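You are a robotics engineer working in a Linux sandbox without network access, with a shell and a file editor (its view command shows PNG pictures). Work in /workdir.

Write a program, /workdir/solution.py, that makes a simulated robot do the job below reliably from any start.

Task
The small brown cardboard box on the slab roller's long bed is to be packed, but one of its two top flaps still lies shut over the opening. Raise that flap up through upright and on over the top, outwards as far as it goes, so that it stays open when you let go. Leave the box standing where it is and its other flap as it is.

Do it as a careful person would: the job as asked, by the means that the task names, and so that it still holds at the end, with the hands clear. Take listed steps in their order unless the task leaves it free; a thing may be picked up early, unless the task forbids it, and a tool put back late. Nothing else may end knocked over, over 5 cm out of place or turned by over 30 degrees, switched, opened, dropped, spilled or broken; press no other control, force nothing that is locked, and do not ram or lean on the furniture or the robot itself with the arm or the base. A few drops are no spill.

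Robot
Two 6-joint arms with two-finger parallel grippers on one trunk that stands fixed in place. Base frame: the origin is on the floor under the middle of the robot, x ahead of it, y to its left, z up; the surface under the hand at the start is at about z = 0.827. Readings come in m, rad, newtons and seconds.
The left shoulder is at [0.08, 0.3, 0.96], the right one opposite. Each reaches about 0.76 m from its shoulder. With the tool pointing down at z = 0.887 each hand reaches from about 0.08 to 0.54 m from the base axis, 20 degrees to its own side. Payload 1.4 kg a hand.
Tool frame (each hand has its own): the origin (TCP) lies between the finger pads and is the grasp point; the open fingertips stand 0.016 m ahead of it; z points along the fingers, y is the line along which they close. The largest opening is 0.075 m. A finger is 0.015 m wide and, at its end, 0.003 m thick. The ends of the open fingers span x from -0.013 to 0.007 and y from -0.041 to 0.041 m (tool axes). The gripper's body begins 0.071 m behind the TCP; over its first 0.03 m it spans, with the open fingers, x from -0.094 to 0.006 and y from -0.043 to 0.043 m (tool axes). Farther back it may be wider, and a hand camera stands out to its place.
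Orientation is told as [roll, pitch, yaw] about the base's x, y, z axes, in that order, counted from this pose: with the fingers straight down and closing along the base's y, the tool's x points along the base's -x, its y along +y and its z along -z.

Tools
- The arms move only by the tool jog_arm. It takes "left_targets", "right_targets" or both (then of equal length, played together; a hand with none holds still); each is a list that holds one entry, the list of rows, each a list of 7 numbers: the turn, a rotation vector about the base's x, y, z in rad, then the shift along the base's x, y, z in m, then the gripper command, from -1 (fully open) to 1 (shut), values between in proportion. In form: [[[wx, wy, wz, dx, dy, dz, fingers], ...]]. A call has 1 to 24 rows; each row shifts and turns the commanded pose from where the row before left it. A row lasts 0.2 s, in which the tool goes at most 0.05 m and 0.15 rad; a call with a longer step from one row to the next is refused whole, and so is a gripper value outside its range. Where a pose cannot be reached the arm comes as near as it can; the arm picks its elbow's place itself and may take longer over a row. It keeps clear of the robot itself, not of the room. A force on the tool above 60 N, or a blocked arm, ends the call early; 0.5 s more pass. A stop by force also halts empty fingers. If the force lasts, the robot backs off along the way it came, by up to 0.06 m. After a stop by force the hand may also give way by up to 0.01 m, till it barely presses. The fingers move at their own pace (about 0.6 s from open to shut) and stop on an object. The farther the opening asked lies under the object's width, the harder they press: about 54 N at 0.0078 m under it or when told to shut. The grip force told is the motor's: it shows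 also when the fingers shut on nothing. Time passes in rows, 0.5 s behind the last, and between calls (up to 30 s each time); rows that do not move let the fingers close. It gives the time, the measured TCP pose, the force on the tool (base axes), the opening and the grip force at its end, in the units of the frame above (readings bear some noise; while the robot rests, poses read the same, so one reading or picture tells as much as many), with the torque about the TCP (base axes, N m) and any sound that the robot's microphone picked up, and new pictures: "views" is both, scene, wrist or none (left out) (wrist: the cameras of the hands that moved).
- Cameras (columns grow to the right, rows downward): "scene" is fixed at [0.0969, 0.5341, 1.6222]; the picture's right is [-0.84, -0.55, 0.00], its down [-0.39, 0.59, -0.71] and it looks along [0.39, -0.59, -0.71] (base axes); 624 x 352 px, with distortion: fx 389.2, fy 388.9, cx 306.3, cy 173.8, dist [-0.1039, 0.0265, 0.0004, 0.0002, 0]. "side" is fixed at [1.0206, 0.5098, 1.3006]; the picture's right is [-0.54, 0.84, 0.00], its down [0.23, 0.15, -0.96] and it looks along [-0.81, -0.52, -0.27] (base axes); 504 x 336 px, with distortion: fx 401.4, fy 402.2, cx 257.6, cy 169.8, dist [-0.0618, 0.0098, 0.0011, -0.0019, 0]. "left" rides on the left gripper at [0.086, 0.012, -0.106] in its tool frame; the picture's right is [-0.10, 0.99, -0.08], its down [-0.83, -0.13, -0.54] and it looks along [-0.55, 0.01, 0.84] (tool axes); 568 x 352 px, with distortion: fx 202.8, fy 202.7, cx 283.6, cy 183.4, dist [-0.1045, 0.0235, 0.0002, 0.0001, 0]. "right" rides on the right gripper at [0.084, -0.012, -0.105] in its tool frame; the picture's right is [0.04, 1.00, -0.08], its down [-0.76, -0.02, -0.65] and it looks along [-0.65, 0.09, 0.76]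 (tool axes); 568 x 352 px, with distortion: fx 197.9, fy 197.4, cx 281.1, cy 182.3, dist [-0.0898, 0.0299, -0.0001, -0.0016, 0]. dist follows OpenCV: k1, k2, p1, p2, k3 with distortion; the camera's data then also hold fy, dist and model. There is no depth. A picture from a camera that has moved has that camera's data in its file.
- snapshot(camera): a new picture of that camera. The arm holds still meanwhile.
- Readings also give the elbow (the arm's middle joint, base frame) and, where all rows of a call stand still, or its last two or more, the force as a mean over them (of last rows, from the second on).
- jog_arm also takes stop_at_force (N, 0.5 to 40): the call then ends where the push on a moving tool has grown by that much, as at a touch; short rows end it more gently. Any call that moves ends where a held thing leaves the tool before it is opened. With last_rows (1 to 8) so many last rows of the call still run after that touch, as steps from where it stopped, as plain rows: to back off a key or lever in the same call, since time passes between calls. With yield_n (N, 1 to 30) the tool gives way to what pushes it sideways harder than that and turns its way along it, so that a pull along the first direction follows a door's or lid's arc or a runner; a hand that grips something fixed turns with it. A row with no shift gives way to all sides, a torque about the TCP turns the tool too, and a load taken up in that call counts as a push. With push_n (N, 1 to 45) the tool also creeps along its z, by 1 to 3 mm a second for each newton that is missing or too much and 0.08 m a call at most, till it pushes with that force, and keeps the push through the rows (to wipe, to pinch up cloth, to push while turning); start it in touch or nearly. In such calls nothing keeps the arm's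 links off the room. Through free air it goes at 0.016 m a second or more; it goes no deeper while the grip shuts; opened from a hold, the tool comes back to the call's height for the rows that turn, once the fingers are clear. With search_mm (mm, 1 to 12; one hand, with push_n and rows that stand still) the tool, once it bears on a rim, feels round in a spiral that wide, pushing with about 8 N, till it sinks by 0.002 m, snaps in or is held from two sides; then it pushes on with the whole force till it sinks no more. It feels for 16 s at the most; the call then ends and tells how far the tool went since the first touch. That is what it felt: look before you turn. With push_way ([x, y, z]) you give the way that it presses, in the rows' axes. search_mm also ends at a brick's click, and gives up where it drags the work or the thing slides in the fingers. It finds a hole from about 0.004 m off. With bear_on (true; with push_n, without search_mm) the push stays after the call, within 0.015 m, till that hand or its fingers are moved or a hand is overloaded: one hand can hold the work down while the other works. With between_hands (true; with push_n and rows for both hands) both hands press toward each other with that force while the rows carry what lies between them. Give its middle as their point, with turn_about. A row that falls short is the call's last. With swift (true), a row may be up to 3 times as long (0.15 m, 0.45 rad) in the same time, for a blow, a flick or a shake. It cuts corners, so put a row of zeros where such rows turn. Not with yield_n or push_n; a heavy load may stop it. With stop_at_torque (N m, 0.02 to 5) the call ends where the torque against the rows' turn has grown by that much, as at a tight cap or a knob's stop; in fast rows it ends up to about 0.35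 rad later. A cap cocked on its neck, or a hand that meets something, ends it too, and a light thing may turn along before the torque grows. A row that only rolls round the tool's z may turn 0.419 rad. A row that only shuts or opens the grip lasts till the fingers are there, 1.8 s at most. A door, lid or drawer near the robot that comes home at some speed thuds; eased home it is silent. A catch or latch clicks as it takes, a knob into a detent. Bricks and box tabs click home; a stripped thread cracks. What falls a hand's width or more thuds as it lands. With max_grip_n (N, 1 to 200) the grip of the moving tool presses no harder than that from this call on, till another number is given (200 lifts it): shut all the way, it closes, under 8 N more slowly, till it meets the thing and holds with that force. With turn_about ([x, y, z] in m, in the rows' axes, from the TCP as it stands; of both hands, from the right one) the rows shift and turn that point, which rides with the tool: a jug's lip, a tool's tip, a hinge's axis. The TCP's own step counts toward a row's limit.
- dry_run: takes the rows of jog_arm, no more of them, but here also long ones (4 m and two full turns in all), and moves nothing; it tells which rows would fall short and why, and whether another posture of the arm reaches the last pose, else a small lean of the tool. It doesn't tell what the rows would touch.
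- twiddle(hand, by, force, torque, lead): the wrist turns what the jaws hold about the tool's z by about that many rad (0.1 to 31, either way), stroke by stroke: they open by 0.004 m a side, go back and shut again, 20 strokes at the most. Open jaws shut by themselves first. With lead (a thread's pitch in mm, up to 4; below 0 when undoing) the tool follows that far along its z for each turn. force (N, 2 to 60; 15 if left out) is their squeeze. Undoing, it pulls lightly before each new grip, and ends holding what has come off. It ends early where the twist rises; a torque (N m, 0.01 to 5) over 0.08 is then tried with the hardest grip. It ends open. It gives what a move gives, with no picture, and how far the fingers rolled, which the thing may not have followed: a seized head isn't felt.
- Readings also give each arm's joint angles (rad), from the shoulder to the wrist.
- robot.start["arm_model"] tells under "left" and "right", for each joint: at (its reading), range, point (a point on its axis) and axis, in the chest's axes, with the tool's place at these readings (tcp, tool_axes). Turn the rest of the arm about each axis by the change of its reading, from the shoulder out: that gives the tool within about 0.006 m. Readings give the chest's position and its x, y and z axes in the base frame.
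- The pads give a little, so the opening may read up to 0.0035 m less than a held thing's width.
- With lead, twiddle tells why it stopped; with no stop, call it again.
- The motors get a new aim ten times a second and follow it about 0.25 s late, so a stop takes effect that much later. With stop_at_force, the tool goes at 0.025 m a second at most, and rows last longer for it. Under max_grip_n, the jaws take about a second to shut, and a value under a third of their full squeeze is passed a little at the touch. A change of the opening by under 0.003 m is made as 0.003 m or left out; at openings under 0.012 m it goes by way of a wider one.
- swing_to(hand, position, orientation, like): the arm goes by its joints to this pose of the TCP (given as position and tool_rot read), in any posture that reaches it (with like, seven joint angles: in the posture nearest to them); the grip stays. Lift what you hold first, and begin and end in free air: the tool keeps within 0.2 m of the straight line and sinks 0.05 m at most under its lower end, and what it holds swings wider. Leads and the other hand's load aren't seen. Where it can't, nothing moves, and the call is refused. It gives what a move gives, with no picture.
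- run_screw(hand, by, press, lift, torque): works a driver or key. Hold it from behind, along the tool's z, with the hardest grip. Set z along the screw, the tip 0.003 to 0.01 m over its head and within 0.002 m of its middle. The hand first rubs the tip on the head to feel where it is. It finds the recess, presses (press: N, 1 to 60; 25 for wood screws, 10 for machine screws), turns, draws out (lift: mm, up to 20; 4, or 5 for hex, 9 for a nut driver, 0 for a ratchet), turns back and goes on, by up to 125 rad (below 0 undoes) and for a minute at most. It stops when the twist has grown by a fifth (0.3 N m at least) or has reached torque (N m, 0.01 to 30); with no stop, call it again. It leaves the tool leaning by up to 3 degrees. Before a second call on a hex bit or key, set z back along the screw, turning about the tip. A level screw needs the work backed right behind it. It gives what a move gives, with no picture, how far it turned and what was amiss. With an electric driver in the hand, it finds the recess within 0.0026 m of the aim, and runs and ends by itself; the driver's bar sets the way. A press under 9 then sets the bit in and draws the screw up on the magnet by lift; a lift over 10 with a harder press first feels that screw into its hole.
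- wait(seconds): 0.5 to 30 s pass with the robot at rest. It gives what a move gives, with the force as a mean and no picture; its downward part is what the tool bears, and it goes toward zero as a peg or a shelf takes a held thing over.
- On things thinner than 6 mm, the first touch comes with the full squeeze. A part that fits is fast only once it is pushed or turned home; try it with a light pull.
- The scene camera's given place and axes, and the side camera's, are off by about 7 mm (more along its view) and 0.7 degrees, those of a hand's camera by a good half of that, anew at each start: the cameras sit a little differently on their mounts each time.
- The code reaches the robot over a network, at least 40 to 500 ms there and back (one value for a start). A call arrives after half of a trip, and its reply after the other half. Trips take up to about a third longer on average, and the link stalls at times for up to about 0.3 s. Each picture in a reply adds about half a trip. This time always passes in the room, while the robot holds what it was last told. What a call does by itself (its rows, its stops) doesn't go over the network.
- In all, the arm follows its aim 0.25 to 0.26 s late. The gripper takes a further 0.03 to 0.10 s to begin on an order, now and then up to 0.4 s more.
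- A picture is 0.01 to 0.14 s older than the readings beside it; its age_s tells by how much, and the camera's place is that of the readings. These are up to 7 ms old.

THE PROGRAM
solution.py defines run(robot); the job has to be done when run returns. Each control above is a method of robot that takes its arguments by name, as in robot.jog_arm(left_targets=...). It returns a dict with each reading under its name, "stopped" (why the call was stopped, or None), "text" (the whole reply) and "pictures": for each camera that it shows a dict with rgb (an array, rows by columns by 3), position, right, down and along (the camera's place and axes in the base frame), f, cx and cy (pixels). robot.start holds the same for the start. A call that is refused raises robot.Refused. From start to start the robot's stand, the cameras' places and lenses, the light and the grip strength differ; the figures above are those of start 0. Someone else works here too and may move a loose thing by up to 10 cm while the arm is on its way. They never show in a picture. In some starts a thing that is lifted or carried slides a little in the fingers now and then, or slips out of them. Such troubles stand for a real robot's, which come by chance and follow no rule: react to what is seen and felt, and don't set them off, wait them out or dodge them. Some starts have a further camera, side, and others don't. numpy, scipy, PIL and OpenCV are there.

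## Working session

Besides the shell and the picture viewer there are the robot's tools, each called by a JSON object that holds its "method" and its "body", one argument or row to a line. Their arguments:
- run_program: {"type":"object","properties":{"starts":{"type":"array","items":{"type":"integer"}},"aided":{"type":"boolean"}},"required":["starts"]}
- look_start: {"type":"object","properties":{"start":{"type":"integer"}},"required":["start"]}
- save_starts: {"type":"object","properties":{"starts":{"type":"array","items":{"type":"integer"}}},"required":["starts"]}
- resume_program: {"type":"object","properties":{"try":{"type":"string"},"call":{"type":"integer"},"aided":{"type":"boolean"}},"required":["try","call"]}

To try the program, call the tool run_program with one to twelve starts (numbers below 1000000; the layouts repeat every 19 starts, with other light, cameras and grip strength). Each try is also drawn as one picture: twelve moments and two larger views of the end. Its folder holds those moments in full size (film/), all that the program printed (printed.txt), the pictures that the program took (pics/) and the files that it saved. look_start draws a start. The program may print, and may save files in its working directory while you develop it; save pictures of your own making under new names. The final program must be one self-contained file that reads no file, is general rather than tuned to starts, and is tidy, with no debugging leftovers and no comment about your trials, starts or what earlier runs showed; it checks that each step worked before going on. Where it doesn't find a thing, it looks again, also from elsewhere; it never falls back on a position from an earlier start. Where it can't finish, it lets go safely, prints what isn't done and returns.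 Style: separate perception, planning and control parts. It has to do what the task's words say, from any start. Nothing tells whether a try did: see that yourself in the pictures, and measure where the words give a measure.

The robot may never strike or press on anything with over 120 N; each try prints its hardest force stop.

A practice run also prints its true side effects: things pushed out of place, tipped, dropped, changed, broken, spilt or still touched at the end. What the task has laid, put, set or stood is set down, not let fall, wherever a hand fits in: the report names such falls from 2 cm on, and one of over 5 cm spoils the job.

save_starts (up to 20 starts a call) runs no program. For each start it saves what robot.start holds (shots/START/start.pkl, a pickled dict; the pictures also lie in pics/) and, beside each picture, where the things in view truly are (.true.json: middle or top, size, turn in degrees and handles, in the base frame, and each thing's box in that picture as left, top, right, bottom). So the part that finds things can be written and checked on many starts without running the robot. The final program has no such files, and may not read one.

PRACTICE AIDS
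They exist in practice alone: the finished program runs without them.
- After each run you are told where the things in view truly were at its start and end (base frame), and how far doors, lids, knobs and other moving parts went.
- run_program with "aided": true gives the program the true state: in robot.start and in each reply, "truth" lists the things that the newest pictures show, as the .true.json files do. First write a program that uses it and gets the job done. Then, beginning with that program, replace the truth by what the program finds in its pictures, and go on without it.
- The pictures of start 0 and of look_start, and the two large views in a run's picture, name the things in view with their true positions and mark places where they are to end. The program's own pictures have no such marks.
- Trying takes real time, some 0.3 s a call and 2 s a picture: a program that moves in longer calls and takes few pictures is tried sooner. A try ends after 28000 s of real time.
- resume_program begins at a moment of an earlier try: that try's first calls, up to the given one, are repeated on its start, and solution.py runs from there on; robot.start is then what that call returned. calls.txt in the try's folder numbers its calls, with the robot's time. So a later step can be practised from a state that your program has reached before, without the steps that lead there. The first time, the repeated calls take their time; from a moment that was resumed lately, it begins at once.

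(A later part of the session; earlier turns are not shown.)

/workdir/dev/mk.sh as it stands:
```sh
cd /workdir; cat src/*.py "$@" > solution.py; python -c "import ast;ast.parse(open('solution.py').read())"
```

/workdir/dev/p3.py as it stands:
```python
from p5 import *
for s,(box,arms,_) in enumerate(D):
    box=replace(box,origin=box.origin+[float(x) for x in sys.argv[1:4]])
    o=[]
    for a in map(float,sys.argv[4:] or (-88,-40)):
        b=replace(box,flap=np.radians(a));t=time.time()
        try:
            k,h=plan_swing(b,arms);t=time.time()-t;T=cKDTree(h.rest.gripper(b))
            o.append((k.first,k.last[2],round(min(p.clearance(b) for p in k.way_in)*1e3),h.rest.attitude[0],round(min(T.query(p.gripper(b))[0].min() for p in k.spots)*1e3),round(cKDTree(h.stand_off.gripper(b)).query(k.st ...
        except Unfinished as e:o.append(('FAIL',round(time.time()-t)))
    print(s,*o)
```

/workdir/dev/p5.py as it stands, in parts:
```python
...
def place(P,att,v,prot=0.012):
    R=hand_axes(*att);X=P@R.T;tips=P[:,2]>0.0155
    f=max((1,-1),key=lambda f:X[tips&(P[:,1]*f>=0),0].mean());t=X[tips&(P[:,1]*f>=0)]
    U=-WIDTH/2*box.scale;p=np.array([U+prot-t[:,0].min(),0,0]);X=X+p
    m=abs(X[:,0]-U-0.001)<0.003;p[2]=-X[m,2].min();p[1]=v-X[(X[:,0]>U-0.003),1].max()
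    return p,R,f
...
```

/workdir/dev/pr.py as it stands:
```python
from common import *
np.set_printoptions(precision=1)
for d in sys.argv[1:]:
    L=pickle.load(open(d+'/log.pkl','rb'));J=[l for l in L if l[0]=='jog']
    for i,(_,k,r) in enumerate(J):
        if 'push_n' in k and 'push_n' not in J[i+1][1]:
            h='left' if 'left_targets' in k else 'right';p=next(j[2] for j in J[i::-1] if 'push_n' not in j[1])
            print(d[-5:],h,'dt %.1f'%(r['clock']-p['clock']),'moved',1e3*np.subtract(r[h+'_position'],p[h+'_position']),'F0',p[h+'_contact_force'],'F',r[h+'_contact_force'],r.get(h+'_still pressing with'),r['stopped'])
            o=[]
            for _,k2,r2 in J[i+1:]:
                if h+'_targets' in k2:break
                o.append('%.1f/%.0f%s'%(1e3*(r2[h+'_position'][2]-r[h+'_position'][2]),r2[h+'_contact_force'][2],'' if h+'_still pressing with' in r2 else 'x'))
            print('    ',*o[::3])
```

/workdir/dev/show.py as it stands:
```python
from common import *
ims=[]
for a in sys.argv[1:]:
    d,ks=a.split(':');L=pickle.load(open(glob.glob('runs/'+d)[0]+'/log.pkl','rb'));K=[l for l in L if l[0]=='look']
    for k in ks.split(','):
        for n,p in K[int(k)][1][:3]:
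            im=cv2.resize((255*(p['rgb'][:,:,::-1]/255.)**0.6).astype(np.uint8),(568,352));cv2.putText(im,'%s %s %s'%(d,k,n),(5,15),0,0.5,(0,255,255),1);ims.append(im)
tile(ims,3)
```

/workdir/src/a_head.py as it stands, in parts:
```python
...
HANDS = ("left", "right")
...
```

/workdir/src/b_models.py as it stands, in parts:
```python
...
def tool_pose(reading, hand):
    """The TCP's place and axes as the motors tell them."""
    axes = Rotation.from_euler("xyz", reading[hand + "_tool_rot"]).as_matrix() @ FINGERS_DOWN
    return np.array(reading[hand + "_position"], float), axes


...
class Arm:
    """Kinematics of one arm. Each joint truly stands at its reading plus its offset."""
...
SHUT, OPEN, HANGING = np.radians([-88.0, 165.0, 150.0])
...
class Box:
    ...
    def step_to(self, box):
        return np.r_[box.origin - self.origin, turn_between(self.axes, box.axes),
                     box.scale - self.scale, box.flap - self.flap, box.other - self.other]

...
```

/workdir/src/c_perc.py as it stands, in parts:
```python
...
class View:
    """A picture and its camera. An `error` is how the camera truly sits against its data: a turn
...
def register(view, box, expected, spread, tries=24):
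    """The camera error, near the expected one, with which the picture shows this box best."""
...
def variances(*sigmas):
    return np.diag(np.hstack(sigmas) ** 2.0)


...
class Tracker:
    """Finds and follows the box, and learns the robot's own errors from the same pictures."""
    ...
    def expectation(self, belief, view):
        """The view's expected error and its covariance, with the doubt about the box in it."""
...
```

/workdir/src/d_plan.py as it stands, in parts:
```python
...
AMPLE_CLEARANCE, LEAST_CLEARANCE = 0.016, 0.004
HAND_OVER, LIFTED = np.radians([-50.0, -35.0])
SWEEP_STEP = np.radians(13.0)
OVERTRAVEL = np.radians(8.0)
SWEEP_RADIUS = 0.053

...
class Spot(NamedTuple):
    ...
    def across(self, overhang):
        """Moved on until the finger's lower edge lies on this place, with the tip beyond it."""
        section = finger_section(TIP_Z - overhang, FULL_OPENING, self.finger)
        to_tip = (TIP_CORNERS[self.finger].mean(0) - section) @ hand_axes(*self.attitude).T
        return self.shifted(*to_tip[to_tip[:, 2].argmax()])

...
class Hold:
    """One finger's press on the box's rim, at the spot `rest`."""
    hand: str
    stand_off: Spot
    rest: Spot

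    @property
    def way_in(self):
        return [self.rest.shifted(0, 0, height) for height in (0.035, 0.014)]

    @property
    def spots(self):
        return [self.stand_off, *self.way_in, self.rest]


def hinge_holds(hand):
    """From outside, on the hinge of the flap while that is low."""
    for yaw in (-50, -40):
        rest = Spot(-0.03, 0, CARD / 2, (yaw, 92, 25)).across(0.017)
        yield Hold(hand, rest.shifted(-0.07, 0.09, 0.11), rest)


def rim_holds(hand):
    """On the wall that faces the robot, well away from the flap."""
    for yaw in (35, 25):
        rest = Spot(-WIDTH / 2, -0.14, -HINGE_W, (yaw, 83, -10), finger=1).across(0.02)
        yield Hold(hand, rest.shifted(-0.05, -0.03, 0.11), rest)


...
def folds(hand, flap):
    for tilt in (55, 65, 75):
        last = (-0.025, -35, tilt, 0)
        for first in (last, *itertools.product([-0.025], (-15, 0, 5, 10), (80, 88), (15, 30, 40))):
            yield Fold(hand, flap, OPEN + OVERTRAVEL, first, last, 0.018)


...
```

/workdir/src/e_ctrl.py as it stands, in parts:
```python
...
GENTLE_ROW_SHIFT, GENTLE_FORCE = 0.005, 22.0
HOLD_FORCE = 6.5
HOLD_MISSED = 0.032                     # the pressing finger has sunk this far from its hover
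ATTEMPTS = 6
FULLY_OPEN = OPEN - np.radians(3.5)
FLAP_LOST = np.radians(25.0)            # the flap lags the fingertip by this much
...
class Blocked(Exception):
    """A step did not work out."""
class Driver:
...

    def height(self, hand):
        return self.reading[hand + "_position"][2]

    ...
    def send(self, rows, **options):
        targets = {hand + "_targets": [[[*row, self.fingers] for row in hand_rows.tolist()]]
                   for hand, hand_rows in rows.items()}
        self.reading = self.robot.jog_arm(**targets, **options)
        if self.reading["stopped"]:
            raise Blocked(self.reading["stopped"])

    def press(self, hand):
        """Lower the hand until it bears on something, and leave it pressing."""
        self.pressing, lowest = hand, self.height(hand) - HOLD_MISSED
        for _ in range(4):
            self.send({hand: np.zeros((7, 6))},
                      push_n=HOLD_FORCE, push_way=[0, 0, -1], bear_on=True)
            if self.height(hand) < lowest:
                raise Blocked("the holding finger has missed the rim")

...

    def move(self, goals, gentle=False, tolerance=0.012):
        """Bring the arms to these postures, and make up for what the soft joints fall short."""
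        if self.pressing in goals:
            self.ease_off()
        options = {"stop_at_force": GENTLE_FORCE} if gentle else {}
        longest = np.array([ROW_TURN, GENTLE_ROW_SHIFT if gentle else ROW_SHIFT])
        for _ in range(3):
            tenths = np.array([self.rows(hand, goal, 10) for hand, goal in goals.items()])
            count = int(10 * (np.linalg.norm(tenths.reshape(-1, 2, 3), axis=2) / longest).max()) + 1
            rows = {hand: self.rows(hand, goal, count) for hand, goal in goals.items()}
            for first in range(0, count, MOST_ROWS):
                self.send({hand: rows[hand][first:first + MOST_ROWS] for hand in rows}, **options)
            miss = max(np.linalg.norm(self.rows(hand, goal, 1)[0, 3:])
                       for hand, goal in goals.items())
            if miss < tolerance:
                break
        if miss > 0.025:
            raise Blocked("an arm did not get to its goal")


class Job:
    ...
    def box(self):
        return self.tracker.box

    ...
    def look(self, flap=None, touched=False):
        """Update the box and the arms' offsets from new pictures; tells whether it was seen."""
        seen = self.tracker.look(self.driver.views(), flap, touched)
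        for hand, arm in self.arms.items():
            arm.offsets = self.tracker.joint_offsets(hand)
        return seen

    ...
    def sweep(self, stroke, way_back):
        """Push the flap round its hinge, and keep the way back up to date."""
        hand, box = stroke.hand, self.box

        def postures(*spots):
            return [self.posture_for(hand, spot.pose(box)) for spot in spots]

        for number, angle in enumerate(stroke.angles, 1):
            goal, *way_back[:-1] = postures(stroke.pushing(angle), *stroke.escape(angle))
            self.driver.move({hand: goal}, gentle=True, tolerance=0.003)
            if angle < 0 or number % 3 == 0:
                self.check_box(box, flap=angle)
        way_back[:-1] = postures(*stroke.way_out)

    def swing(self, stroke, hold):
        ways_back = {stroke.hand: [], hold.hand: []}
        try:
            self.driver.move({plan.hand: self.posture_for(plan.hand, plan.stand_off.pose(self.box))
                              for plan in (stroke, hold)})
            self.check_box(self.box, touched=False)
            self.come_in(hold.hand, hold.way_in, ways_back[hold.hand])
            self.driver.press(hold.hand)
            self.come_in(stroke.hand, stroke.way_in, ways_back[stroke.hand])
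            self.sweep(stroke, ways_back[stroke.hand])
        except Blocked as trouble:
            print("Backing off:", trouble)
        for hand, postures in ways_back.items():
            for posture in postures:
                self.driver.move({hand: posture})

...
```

```bash
cd /workdir && export OMP_NUM_THREADS=1 OPENBLAS_NUM_THREADS=1 && cat runs/013*/notes.txt; python dev/pr.py runs/013*
```

```text
t 11 ok sup0.49 crl est -89 true -88 err[ 4 -3  2] mv[0 0 0] [0 0 0] cpu15
Lift (0.015, 52, 58, 72) (0, 45, 75, 64) 0.028 (-50, 92, 25)
t 33 ok sup0.47 crl est -89 true -88 err[ 5 -3  1] mv[0 0 0] [0 0 0]
t 41 ok sup0.52 crl est -87 true -88 err[ 4 -3  1] mv[0 0 0] [0 0 0]
t 48 ok sup0.52 crl est -87 true -88 err[ 4 -3  1] mv[0 0 0] [0 0 0]
t 64 ok sup0.48 crl est -88 true -88 err[5 0 0] mv[ 6 -3  1] [ 0  1 -1]
t 73 ok sup0.54 crl est -88 true -88 err[5 0 0] mv[ 6 -4  1] [0 1 0]
t 83 ok sup0.50 crl est -88 true -88 err[ 6 -2 -1] mv[ 6 -4  1] [0 1 0]
t 92 ok sup0.48 crl est -74 cmd -78 true -73 err[ 7 -2  0] mv[ 6 -5  1] [0 1 0]
t100 ok sup0.48 crl est -69 cmd -67 true -66 err[ 6 -1  1] mv[ 6 -5  1] [0 1 0]
t106 ok sup0.50 crl est -59 cmd -56 true -58 err[ 6 -1  3] mv[ 5 -6  0] [ 0  0 -1]
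t114 ok sup0.51 crl est -50 cmd -46 true -50 err[ 5 -1  2] mv[ 5 -6  0] [ 0  0 -1]
t123 ok sup0.48 crl est -30 cmd -35 true -28 err[5 0 3] mv[ 5 -7  0] [ 0  0 -1]
     sweep true -27.9 mv[ 5 -7  0] [ 0  0 -1]
     before ease_off true -27.7 mv[ 5 -8  0] [ 0  0 -2]
     ease_off true -27.7 mv[ 3 -8  1] [ 0 -1 -1]
t151 ok sup0.46 crl est -30 true -28 err[ 7 -3  1] mv[ 3 -8  1] [ 0 -1 -1]
Fold (-0.025, 0, 88, 30) (-0.025, -35, 55, 0) 0.018 (35, 83, -10)
t159 ok sup0.57 crl est -27 true -28 err[ 8 -3  0] mv[ 3 -8  1] [ 0 -1 -1]
t166 ok sup0.53 crl est -27 true -28 err[ 5 -2 -1] mv[ 3 -8  1] [ 0 -1 -1]
t172 ok sup0.53 crl est -28 true -28 err[ 3 -1 -2] mv[ 3 -8  1] [ 0 -1 -1]
t189 ok sup0.50 crl est -27 true -28 err[-1 -2 -1] mv[ 8 -4 -1] [ 0 -1 -1]
t197 ok sup0.56 crl est -27 true -28 err[ 0  0 -1] mv[10 -3 -1] [ 0 -1 -1]
t207 ok sup0.58 crl est -19 cmd -17 true -21 err[ 0  0 -1] mv[ 8 -1  0] [ 0 -1  0]
t215 ok sup0.55 crl est   2 cmd  -5 true   2 err[0 1 0] mv[10 -2 -1] [ 0 -1  0]
t222 ok sup0.57 crl est  13 cmd   8 true  13 err[ 0  1 -1] mv[10 -2 -1] [ 0 -1  0]
t234 ok sup0.59 crl est  44 cmd  46 true  44 err[ 0  0 -1] mv[ 9 -1 -1] [-1 -1  0]
t248 ok sup0.53 rl est  86 cmd  84 true  84 err[ 0 -1  0] mv[10 -1 -1] [-1 -1  0]
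t258 ok sup0.52 rl est 121 cmd 122 true 121 err[ 1  0 -1] mv[10 -3 -1] [ 0 -1  0]
t272 ok sup0.53 rl est 155 cmd 160 true 154 err[ 1 -2  0] mv[10 -3 -1] [ 0 -1  0]
     sweep true 161.9 mv[10 -3 -1] [ 0 -1  0]
     before ease_off true 162.0 mv[10 -3 -1] [ 0 -1  0]
     ease_off true 162.0 mv[10 -3  0] [0 0 0]
t304 ok sup0.48 crl est 160 true 162 err[ 5 -3 -4] mv[10 -3  0] [0 0 0]
Fold (-0.025, -35, 55, 0) (-0.025, -35, 55, 0) 0.018 (35, 83, -10)
t313 ok sup0.45 crl est 160 true 162 err[ 5 -3 -3] mv[10 -3  0] [0 0 0]
t319 ok sup0.45 crl est 160 true 162 err[ 4 -4 -2] mv[10 -3  0] [0 0 0]
t325 ok sup0.44 crl est 160 true 162 err[ 4 -4 -1] mv[10 -3  0] [0 0 0]
t343 ok sup0.48 rl est 160 true 162 err[ 1 -6  0] mv[14  0 -1] [ 0 -1  0]
t352 ok sup0.52 rl est 162 true 162 err[ 2 -4  0] mv[15  1 -1] [ 0 -1  0]
     sweep true 162.4 mv[15 -1 -1] [ 0 -1  0]
     before ease_off true 162.4 mv[15 -1 -1] [ 0 -1  0]
     ease_off true 162.4 mv[14 -1  0] [ 0 -1  0]
t383 ok sup0.49 crl est 161 true 162 err[ 6 -5 -3] mv[14 -1  0] [ 0 -1  0]
Fold (-0.025, -35, 55, 0) (-0.025, -35, 55, 0) 0.018 (35, 83, -10)
t391 ok sup0.45 crl est 160 true 162 err[ 6 -5 -2] mv[14 -1  0] [ 0 -1  0]
t397 ok sup0.47 crl est 160 true 162 err[ 5 -5 -1] mv[14 -1  0] [ 0 -1  0]
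t403 ok sup0.45 crl est 160 true 162 err[ 5 -5  0] mv[14 -1  0] [ 0 -1  0]
t419 ok sup0.48 rl est 159 true 162 err[ 2 -7  1] mv[18  2 -1] [ 0 -1  0]
t428 ok sup0.52 rl est 163 true 162 err[ 3 -5  1] mv[19  2 -1] [ 0 -1  0]
     sweep true 162.4 mv[19  2 -1] [ 0 -1  0]
     before ease_off true 162.4 mv[19  2 -1] [ 0 -1  0]
     ease_off true 162.4 mv[18  2  0] [ 0 -1  0]
t457 ok sup0.49 crl est 161 true 162 err[ 6 -6 -2] mv[18  2  0] [ 0 -1  0]
Fold (-0.025, -35, 55, 0) (-0.025, -35, 55, 0) 0.018 (35, 83, -10)
t465 ok sup0.44 crl est 161 true 162 err[ 6 -6 -1] mv[18  2  0] [ 0 -1  0]
t472 ok sup0.46 crl est 160 true 162 err[ 5 -6 -1] mv[18  2  0] [ 0 -1  0]
t478 ok sup0.46 crl est 160 true 162 err[ 5 -6  0] mv[18  2  0] [ 0 -1  0]
t495 ok sup0.49 rl est 160 true 162 err[ 3 -7  1] mv[21  4 -1] [ 0 -1  0]
t503 ok sup0.52 rl est 162 true 162 err[ 4 -5  1] mv[22  4 -1] [ 0 -1  0]
     sweep true 162.5 mv[22  4 -1] [ 0 -1  0]
     before ease_off true 162.5 mv[22  4 -1] [ 0 -1  0]
     ease_off true 162.5 mv[21  3  0] [ 0 -1  0]
t533 ok sup0.49 crl est 161 true 162 err[ 6 -7 -1] mv[21  3  0] [ 0 -1  0]
Fold (-0.025, -35, 55, 0) (-0.025, -35, 55, 0) 0.018 (35, 83, -10)
t541 ok sup0.44 crl est 160 true 162 err[ 6 -7  0] mv[21  3  0] [ 0 -1  0]
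t547 ok sup0.46 crl est 160 true 162 err[ 6 -7  0] mv[21  3  0] [ 0 -1  0]
t554 ok sup0.45 crl est 160 true 162 err[ 5 -7  1] mv[21  3  0] [ 0 -1  0]
t570 ok sup0.48 rl est 159 true 162 err[ 3 -8  1] mv[24  5 -1] [ 0 -1  0]
t578 ok sup0.52 crl est 162 true 162 err[ 4 -6  1] mv[25  6 -1] [ 0 -1  0]
     sweep true 162.5 mv[25  5 -1] [ 0 -1  0]
     before ease_off true 162.5 mv[25  5 -1] [ 0 -1  0]
     ease_off true 162.5 mv[24  4  0] [ 0 -1  0]
t608 ok sup0.49 crl est 161 true 162 err[ 7 -7 -1] mv[24  4  0] [ 0 -1  0]
t 10 ok sup0.54 crl est -88 true -88 err[4 1 7] mv[0 0 0] [0 0 0] cpu16
Lift (0.015, 52, 58, 72) (0, 45, 75, 64) 0.028 (-50, 92, 25)
t 32 ok sup0.61 crl est -88 true -88 err[3 2 5] mv[0 0 0] [0 0 0]
t 40 ok sup0.61 crl est -88 true -88 err[2 2 5] mv[0 0 0] [0 0 0]
t 47 ok sup0.62 crl est -88 true -88 err[1 2 6] mv[0 0 0] [0 0 0]
t 63 ok sup0.54 crl est -89 true -88 err[2 6 3] mv[ 6 -3  1] [0 2 0]
t 69 ok sup0.60 crl est -88 true -88 err[4 5 3] mv[ 6 -3  1] [0 2 0]
t 75 ok sup0.56 cr est -88 true -88 err[5 4 3] mv[ 6 -4  1] [0 2 0]
t 83 ok sup0.57 crl est -74 cmd -77 true -74 err[5 4 4] mv[ 6 -4  1] [0 2 0]
t 90 ok sup0.56 crl est -66 cmd -67 true -66 err[4 4 3] mv[ 6 -4  1] [0 2 0]
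t 95 ok sup0.55 crl est -55 cmd -56 true -55 err[4 4 2] mv[ 6 -5  1] [0 2 0]
t102 ok sup0.51 crl est -31 cmd -46 true -31 err[3 2 1] mv[ 2 -6  0] [0 1 0]
t106 ok sup0.52 crl est -27 cmd -35 true -26 err[3 1 1] mv[ 2 -7  0] [0 1 0]
     sweep true -25.9 mv[ 2 -7  0] [0 1 0]
     before ease_off true -23.3 mv[ 0 -8  0] [0 0 0]
     ease_off true -23.3 mv[  0 -11   2] [1 0 0]
t126 ok sup0.52 crl est -26 true -23 err[4 2 3] mv[ 0 -5  0] [0 0 0]
Fold (-0.025, 0, 88, 15) (-0.025, -35, 55, 0) 0.018 (35, 83, -10)
t133 ok sup0.54 crl est -26 true -23 err[8 2 0] mv[ 0 -5  0] [0 0 0]
t139 ok sup0.57 crl est -26 true -23 err[ 9  2 -1] mv[ 0 -5  0] [0 0 0]
t144 ok sup0.57 crl est -24 true -23 err[ 9  1 -3] mv[ 0 -5  0] [0 0 0]
t158 ok sup0.60 crl est -23 true -23 err[ 5  1 -4] mv[ 5 -3  0] [0 0 0]
t165 ok sup0.60 crl est -24 true -23 err[ 6  3 -5] mv[ 7 -2  0] [0 0 0]
t174 ok sup0.63 crl est -17 cmd -14 true -17 err[ 6  4 -5] mv[ 7 -2  0] [0 0 0]
t178 ok sup0.65 crl est  -7 cmd  -1 true  -7 err[ 6  4 -5] mv[ 7 -2 -1] [0 0 0]
t185 ok sup0.63 crl est  13 cmd  11 true  13 err[ 6  4 -5] mv[ 7 -2  0] [0 0 0]
t193 ok sup0.59 crl est  48 cmd  48 true  48 err[ 6  4 -5] mv[ 7 -2 -1] [0 0 0]
t203 ok sup0.59 crl est  89 cmd  86 true  89 err[ 6  4 -5] mv[ 6 -2 -1] [0 0 0]
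t214 ok sup0.56 crl est 130 cmd 123 true 131 err[ 6  5 -6] mv[ 6 -3  0] [ 0  0 -1]
t222 ok sup0.59 crl est 163 cmd 161 true 162 err[ 5  5 -5] mv[ 7 -3 -1] [ 0  0 -1]
     sweep true 165.0 mv[ 8 -5 -1] [ 0  0 -1]
     before ease_off true 165.0 mv[ 7 -5  0] [ 0  0 -1]
     ease_off true 165.0 mv[ 6 -5  0] [ 0  0 -1]
t248 ok sup0.52 crl est 164 true 165 err[ 7  5 -2] mv[ 6 -5  0] [ 0  0 -1]
t2002 left dt 13.9 moved [ 5.3 -1.9 -7.1] F0 [4.5, -0.5, 1.2] F [-2.3, 1.1, 6.4] 6.5 None
     0.1/7 0.2/8 0.1/8 -0.4/7 0.8/8 1.1/7 2.9/7 0.5/7
t2002 right dt 13.7 moved [  4.9   3.8 -13.1] F0 [-0.2, -0.7, 1.3] F [-2.4, -1.5, 7.5] 6.5 None
     0.4/9 0.2/9 -0.2/8 -0.1/7 -0.2/7 -0.2/8 0.3/8 0.4/9 0.4/7 0.4/7 0.1/8 -0.1/7 -0.1/7 -0.1/8 -0.5/8
t2002 right dt 13.6 moved [  5.7   3.8 -11.9] F0 [-0.3, -1.3, 2.4] F [-3.1, -0.9, 6.6] 6.5 None
     -0.2/7 0.0/8 -0.2/8 -0.3/8
t2002 right dt 13.4 moved [  4.4   4.2 -11.2] F0 [-0.1, -1.1, 2.0] F [-4.2, -2.0, 7.2] 6.5 None
     -0.3/7 -0.7/8 -0.7/8
t2002 right dt 13.4 moved [  5.2   3.3 -15. ] F0 [0.8, -1.2, 2.2] F [-2.2, -1.4, 7.5] 6.5 None
     -0.2/8 0.0/8 0.0/9
t2002 right dt 13.4 moved [  4.6   3.5 -13.4] F0 [0.9, 0.5, 1.8] F [-3.0, -2.6, 6.8] 6.5 None
     0.3/7 0.4/8 0.4/7
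t2011 left dt 12.5 moved [ -0.2  -1.3 -14.7] F0 [1.5, 0.1, 1.1] F [-1.7, 1.5, 5.4] 6.5 None
     0.3/8 0.1/7 0.1/8 0.3/6 3.3/7 -3.0/7 -49.5/3
t2011 right dt 12.0 moved [  8.1   3.4 -20.5] F0 [0.5, 0.3, 2.6] F [-2.5, -0.6, 5.8] 6.5 None
     0.2/8 -0.1/8 0.3/8 0.2/8 0.1/8 0.2/8 0.0/8 0.0/9 0.0/7 0.1/7 -0.2/7 -0.2/7
```

```bash
cd /workdir && export OMP_NUM_THREADS=1 OPENBLAS_NUM_THREADS=1 && cat > dev/e4.py <<'E'
from common import *
np.set_printoptions(precision=1)
for d in sys.argv[1:]:
    L=pickle.load(open(d+'/log.pkl','rb'))
    i=next(i for i,l in enumerate(L) if l[0]=='look' and l[3][0] is not None and l[3][0]>2.6)
    for l in L[i-6:i+7]:
        if l[0]=='look':print('look',np.degrees(l[3][0] or 0));continue
        k,r=l[1:]
        if 'left_targets' in k:print(1e3*np.sum(k['left_targets'][0],0)[3:6],1e3*np.array(r['left_position']),r['left_contact_force'])
    print()
E
python dev/e4.py runs/013*; python dev/show.py 013_start2002:24
```

```text
[ -0.  -12.   -8.8] [575.8 142.  980.5] [-3.7, 2.4, -1.1]
[ 0.1 -5.7  4.8] [574.5 136.4 980.6] [1.0, 1.1, 1.6]
[ 1.4 -0.   4.4] [574.6 135.6 981.1] [-0.2, 0.5, -0.3]
[  1.6 -10.1  -2.5] [578.5 126.7 985.6] [-3.7, 2.1, -0.3]
[-2.6 -1.8 -6.2] [577.8 123.8 983.7] [-3.2, 1.5, 0.0]
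[-2.   1.4 -5. ] [576.8 122.8 979.5] [-7.0, 2.6, -1.2]
look 160.31560674912924
[-0.8 -6.4 -4.2] [574.3 118.9 972.4] [-6.5, 1.9, -0.7]
[ 1.4 -2.4  3.3] [574.8 118.3 973.1] [-5.9, 3.2, -1.8]
[ 0.7 -2.2  2.4] [574.8 117.1 972.8] [-9.4, 5.7, -2.2]
[ 1.4 16.6  5.6] [574.8 120.9 972.2] [-0.2, -1.6, -0.6]
[ 1.6 12.9  6.1] [576.2 132.7 976.5] [3.0, -1.4, 1.3]
[-6.9  1.9 93. ] [ 569.1  135.9 1065.6] [-4.4, 0.2, -4.9]

[ 0.3 -0.6  4.7] [ 565.4   95.4 1026.1] [-4.9, 1.7, -2.0]
look 123.17406033936373
[ 1.8 -6.4 -9.6] [ 569.    91.4 1018.2] [-6.0, 2.3, -0.9]
[-2.4 -3.3 -2. ] [ 568.6   88.8 1018.1] [2.0, -1.4, 2.8]
[ -1.3 -11.  -10.9] [ 566.7   80.2 1005.8] [-1.5, 1.1, 0.3]
[ -0.1 -14.9  -5.1] [565.8  65.5 999.3] [-5.0, 2.5, -1.8]
look 160.54351508484095
[  1.3 -11.3  -0.2] [567.3  61.1 998.4] [-6.1, 4.8, -2.2]
[-0.3 -5.9 -0.7] [567.9  60.2 998.7] [0.2, 3.4, 2.2]
[-1.1 -5.7 -0.7] [568.8  58.9 998.7] [-3.4, 5.2, 2.5]
[ 0.6 14.7  1.1] [570.   59.9 997.5] [7.1, -1.0, 5.2]
[-0.9 13.9  1.5] [567.4  65.5 991.6] [6.5, -2.0, 1.0]
[ -4.5  10.7 108.6] [ 558.3   76.2 1092.6] [-5.3, 0.5, -5.6]
```

View /workdir/m.png

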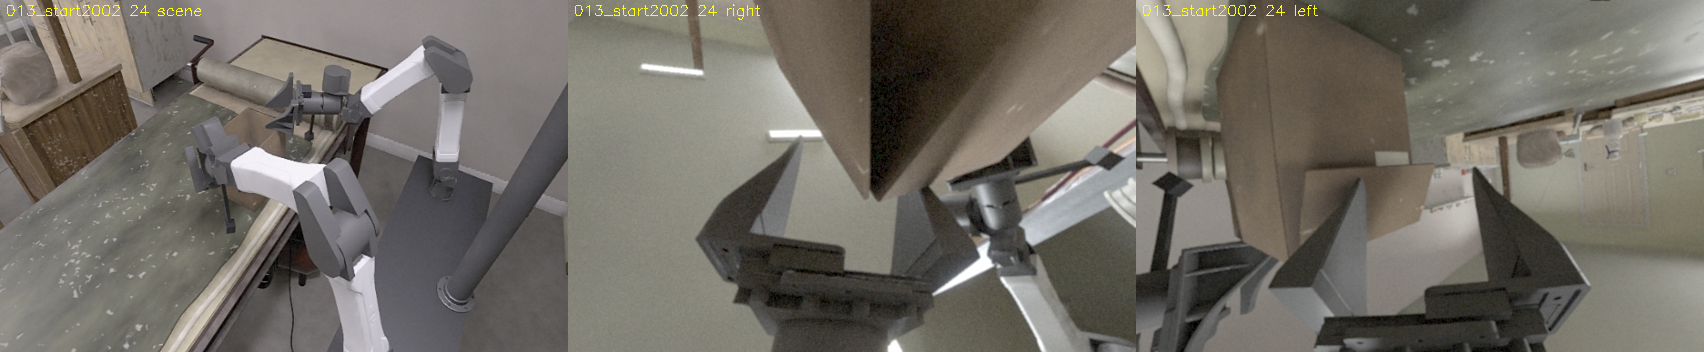

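```bash
cd /workdir && export OMP_NUM_THREADS=1 OPENBLAS_NUM_THREADS=1 && cat dev/t6.py; cat > dev/e5.py <<'E'
from common import *
np.set_printoptions(precision=1)
for d in sys.argv[1:]:
    L=pickle.load(open(d+'/log.pkl','rb'));st=L[0][1];K=[l for l in L if l[0]=='look'][:25]
    arms={h:Arm(st,h) for h in HANDS};tr=Tracker(arms,[n for n,_ in K[0][1]])
    for i,k in enumerate(K):
        V=[View(n,p,k[2]) for n,p in k[1]];tr.look(V,*k[3]);T=Box(**k[5]);o=[]
        if i in(2,3,4,6,10,14,15,16,17,20,24):
          for v in V[1:3]:
            e,sp=tr.expectation(tr.belief,v);r=register(v,T,e,sp*4+variances([0.015]*3,[0.006]*3))
            o+=[v.name[0],'*' if v.name+'_still pressing with' in k[2] else ' ',np.degrees(r[:3]-e[:3]),1e3*(r[3:]-e[3:]+tr.box.origin-T.origin)]
          print(i,*o)
E
python dev/e5.py runs/013_start2002 > /tmp/a.txt & python dev/e5.py runs/013_start2011 > /tmp/b.txt; wait; cat /tmp/a.txt /tmp/b.txt
```

```text
from common import *
from multiprocessing import Pool
cv2.setNumThreads(1)
def one(f):
    L=pickle.load(open(f,'rb'));st=L[0][1];box=None;txt=f.split('/')[1]
    tr=Tracker({h:Arm(st,h) for h in HANDS},list(st['pictures']))
    for tag,r in L[1:]:
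        if not r['pictures']:continue
        box=true_box(r['truth']) or box;t=time.time()
        ok=tr.look([View(c,p,r) for c,p in r['pictures'].items() if c not in sys.argv[1:]]);d=box.step_to(tr.box);b=tr.belief
        if tag in('survey','look3') or not ok or time.time()-t>5: txt+='\n  %s %s %.0fs mm %s deg %s s %.3f flaps %s sup %.2f m %.0f %s'%(tag,ok,time.time()-t,(d[:3]*1e3).round(0),np.degrees(d[3:6]).round(1),d[6],np.degrees(d[7:]).round(1),b.support,b.merit,len(b.witnesses))
    return txt
if __name__=='__main__':
    print('\n'.join(Pool(2).map(one,sorted(glob.glob('runs/006*/log.pkl')))))
2 r   [0.5 0.3 0.7] [-2.5 -6.2  4.1] l   [ 0.3 -0.1  0.1] [-0.4  1.9 -0.8]
3 r   [0.3 0.2 0.7] [-2.4 -5.3  3.5] l   [ 0.5 -0.1  0.3] [-0.7  1.3 -0.2]
4 r   [-0.5 -0.1  0.1] [-2.4 -1.5  2.2] l * [ 0.2 -0.4  0.1] [-4.1  1.7 -0.1]
6 r   [-0.2  0.7  0.9] [-1.3 -0.2  0.7] l * [ 0.1 -0.4  0.1] [-1.5 -0.1 -0.1]
10 r   [0.2 0.1 1.3] [ 0.7 -4.2 -2.4] l * [ 0.4 -0.3 -0. ] [-1.3  0.1  1.4]
14 r   [0.4 0.1 1.2] [ 3.1 -3.8 -1.8] l   [ 0.4 -0.3  0.4] [-2.2 -3.1  1.6]
15 r   [-0.   0.3  1.2] [ 2.4 -1.9 -1.5] l   [ 0.4 -0.3  0.6] [-3.2 -2.8  1.7]
16 r * [ 0.4 -0.1  1.4] [ 0.8 -2.4  0.8] l   [ 0.7 -0.3  0.8] [-4.4 -5.  -1.2]
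17 r * [ 0.8 -0.3  1.3] [ 1.2 -1.1 -0.7] l   [ 0.9 -0.2  0.5] [-2.9 -3.6 -0.6]
20 r * [ 0.7 -0.2  1.1] [ 1.2 -1.1 -0.4] l   [0.4 0.7 0.5] [-2.7 -1.6  0.4]
24 r * [0.2 0.7 0.6] [ 1.7 -2.5  1.1] l   [0.4 0.2 0.9] [-1.6  3.2 -1. ]
2 r   [ 0.3  0.5 -0.6] [-2.9 -0.2  2. ] l   [ 0.3 -0.  -0. ] [ 2.2  4.4 -0.2]
3 r   [ 0.3  0.4 -0.4] [-2.6 -0.3  1.9] l   [0.3 0.5 0.2] [2.2 3.9 0.8]
4 r   [ 0.   0.4 -0.4] [-3.9  1.4 -0.3] l * [ 0.2  0.6 -0.2] [0.5 5.9 0.7]
6 r   [-0.3  0.6 -0.5] [-1.4  0.4 -0.5] l * [ 0.2  0.5 -0.1] [2.9 4.9 0.4]
10 r   [ 0.1  0.9 -0.6] [-1.9  3.   1.2] l * [0.1 0.4 0.1] [ 1.8  5.5 -4. ]
14 r   [ 0.2 -0.2 -0.2] [-2.4 -0.8  0.9] l   [ 0.4 -0.4 -0.4] [-3.1  2.3 -2.1]
15 r   [ 0.2 -0.1 -0.1] [-2.2 -0.1 -0.9] l   [ 0.7 -0.1  0.3] [ 1.  -2.9 -2.4]
16 r * [ 1.1 -1.   0.1] [-4.1 -3.6 -1.8] l   [ 1.3 -0.7  2.2] [ 2.8 -1.2 -1.9]
17 r * [ 1.1 -0.9  0.2] [-2.7 -0.9 -2.5] l   [ 0.9  0.4 -0.4] [ 2.3 -2.7  1. ]
20 r * [ 1.  -0.7 -0.1] [-1.8 -1.3 -1.9] l   [ 0.8 -0.1 -0.3] [-2.1 -0.5 -0.5]
24 r * [ 1.  -0.5 -0.3] [-2.2 -0.2 -1.6] l   [ 0.7  0.1 -0.3] [2.1 5.8 1.8]
```

```bash
cd /workdir && export OMP_NUM_THREADS=1 OPENBLAS_NUM_THREADS=1 && python - <<'E'
s=open('src/d_plan.py').read()
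s=s.replace('np.radians([-50.0, -35.0])','np.radians([-54.0, -44.0])').replace('OVERTRAVEL = np.radians(8.0)\n','').replace('OPEN + OVERTRAVEL','OPEN')
s=s.replace('''    rest: Spot

''','''    rest: Spot
    force: float

''').replace('0.09, 0.11), rest)','0.09, 0.11), rest, 4.5)').replace('-0.03, 0.11), rest)','-0.03, 0.11), rest, 6.5)').replace('(yaw, 92, 25)).across(0.017)','(yaw, 94, 25)).across(0.019)')
open('src/d_plan.py','w').write(s)
s=open('src/e_ctrl.py').read()
s=s.replace('HOLD_FORCE = 6.5\n','').replace('HOLD_MISSED = 0.032','HOLD_MISSED = 0.035')
s=s.replace('''ATTEMPTS = 6
''','''STOP_FELT = 0.01                        # the tool trails its command by this much more at a stop
ATTEMPTS = 6
''')
s=s.replace('def press(self, hand):','def press(self, hand, force):').replace('''np.zeros((7, 6))},
                      push_n=HOLD_FORCE, push''','''np.zeros((7, 6))}, push_n=force, push''').replace('press(hold.hand)','press(hold.hand, hold.force)')
s=s.replace('''    def height(self, hand):
        return self.reading[hand + "_position"][2]''','''    def place(self, hand):
        return tool_pose(self.reading, hand)[0]''').replace('self.height(hand)','self.place(hand)[2]')
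s=s.replace('''    def move(self, goals,''','''    def feel_for_stop(self, hand, way):
        """Go on in small steps until the tool no longer follows; tells whether it came to that."""
        start = self.place(hand)
        for sent in GENTLE_ROW_SHIFT * np.arange(1, 8):
            self.send({hand: np.array([[0, 0, 0, *(GENTLE_ROW_SHIFT * way)]])})
            if sent - (self.place(hand) - start) @ way > STOP_FELT:
                return True
        return False

    def move(self, goals,''')
s=s.replace('''        way_back[:-1] = postures(*stroke.way_out)
''','''        if stroke.end == OPEN and not self.driver.feel_for_stop(hand, -box.axes[:, 1]):
            raise Blocked("the finger did not feel the flap's stop")
        way_back[:-1] = postures(*stroke.way_out)
''')
open('src/e_ctrl.py','w').write(s)
E
python dev/p3.py 0 0 0 -88 -48 | cut -c1-130; sh dev/mk.sh dev/wrap.py
cat > dev/sum3.py <<'E'
from common import *
for d in sys.argv[1:]:
    L=pickle.load(open(d+'/log.pkl','rb'));N=open(d+'/notes.txt').read().split('\n')
    K=[l for l in L if l[0]=='look'];T=[Box(**k[5]) for k in K];E=[Box(**k[6]) for k in K];J=[l for l in L if l[0]=='jog']
    mv=np.array([T[0].step_to(t) for t in T]);er=np.array([t.step_to(e) for t,e in zip(T,E)])
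    lag=[round(np.degrees(t.flap-k[3][0])) for k,t in zip(K,T) if k[3][0] is not None]
    sup=[float(n.split('sup')[1][:4]) for n in N if 'sup' in n];P=[]
    for i,(_,k,r) in enumerate(J[:-1]):
        if 'push_n' in k and 'push_n' not in J[i+1][1]:
            h='left' if 'left_targets' in k else 'right';p=next(j[2] for j in J[i::-1] if 'push_n' not in j[1]);z=lambda r:r[h+'_position'][2]*1e3
            q=list(itertools.takewhile(lambda j:h+'_targets' not in j[1],J[i+1:])) or [J[i]]
            P.append('%s%.0f/%.0f/%.0fN'%(h[0],z(p)-z(r),z(r)-min(z(j[2]) for j in q),max(j[2][h+'_contact_force'][2] for j in q)))
    feel=sum(len(k)==1 and len(list(k.values())[0][0])==1 and not any(list(k.values())[0][0][0][:3]) for _,k,_ in J)
    print(d.split('start')[-1],'n',len(K),'NO',sum(' NO ' in n for n in N),'cpu',sum('cpu' in n for n in N),'sup %.2f'%min(sup),'err %.0fmm %.0fd end %.1f'%(np.linalg.norm(er[:,:3],axis=1).max()*1e3,np.degrees(abs(er[:,7]).max()),np.degrees(er[-1,7])),'mv %.0fmm %.0fd end %.0f'%(np.linalg.norm(mv[:,:3],axis=1).max()*1e3,np.degrees(np.linalg.norm(mv[:,3:6],axis=1).max()),np.linalg.norm(mv[-1,:3])*1e3),'lag',min(lag),max(lag),*P,'feel',feel,'sw',*[n.split()[2] for n in N if ' sweep' in n],'oth %.1f'%np.degrees(mv[-1,8]))
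E
```

```text
0 ((0.03, 45, 65, 64), 65, 14, -50, 27, 188, 1) ((-0.025, 0, 80, 30), 55, 10, 35, 22, 104, 0)
1 ((0.015, 52, 58, 72), 75, 14, -50, 30, 205, 1) ((-0.025, 0, 80, 30), 55, 11, 35, 25, 116, 0)
2 ((0.015, 60, 58, 72), 75, 14, -50, 25, 180, 1) ((-0.025, 0, 80, 30), 55, 10, 35, 20, 98, 0)
3 ((0.03, 60, 58, 72), 58, 14, -50, 27, 181, 1) ((-0.025, 0, 80, 30), 55, 10, 35, 20, 99, 0)
4 ((0.015, 52, 58, 72), 58, 14, -50, 30, 202, 2) ((-0.025, 0, 80, 30), 55, 11, 35, 25, 114, 0)
5 ((0.03, 45, 65, 64), 65, 13, -50, 26, 180, 1) ((-0.025, 0, 80, 30), 55, 10, 35, 20, 98, 0)
6 ((0.03, 60, 58, 72), 58, 14, -50, 26, 176, 1) ((-0.025, 0, 80, 30), 55, 9, 35, 19, 95, 0)
7 ((0.03, 45, 65, 64), 65, 13, -50, 26, 181, 1) ((-0.025, 0, 80, 30), 55, 10, 35, 20, 99, 0)
8 ((0.015, 52, 58, 72), 58, 14, -50, 30, 206, 2) ((-0.025, 0, 80, 30), 55, 12, 35, 26, 117, 0)
9 ((0.03, 60, 58, 72), 58, 14, -50, 27, 182, 2) ((-0.025, 0, 80, 30), 55, 10, 35, 20, 100, 0)
10 ((0.015, 52, 58, 72), 58, 14, -50, 30, 204, 1) ((-0.025, 0, 80, 30), 55, 11, 35, 25, 115, 0)
11 ((0.015, 52, 58, 72), 58, 14, -50, 30, 205, 1) ((-0.025, 0, 80, 30), 55, 11, 35, 25, 116, 0)
12 ((0.03, 45, 65, 64), 65, 14, -50, 27, 186, 1) ((-0.025, 0, 80, 30), 55, 10, 35, 21, 103, 0)
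13 ((0.015, 52, 58, 72), 75, 14, -50, 30, 207, 2) ((-0.025, 0, 80, 30), 55, 12, 35, 26, 118, 0)
14 ((0.03, 45, 65, 64), 65, 14, -50, 27, 188, 1) ((-0.025, 0, 80, 30), 55, 10, 35, 22, 104, 0)
15 ((0.03, 45, 65, 64), 75, 13, -50, 27, 191, 1) ((-0.025, 0, 80, 30), 55, 10, 35, 22, 106, 0)
16 ((0.015, 52, 58, 72), 58, 14, -50, 30, 205, 2) ((-0.025, 0, 80, 30), 55, 11, 35, 25, 116, 0)
17 ((0.03, 60, 58, 72), 58, 14, -50, 27, 184, 1) ((-0.025, 0, 80, 30), 55, 10, 35, 21, 101, 0)
18 ((0.03, 45, 65, 64), 65, 14, -50, 27, 187, 1) ((-0.025, 0, 80, 30), 55, 10, 35, 22, 104, 0)
```

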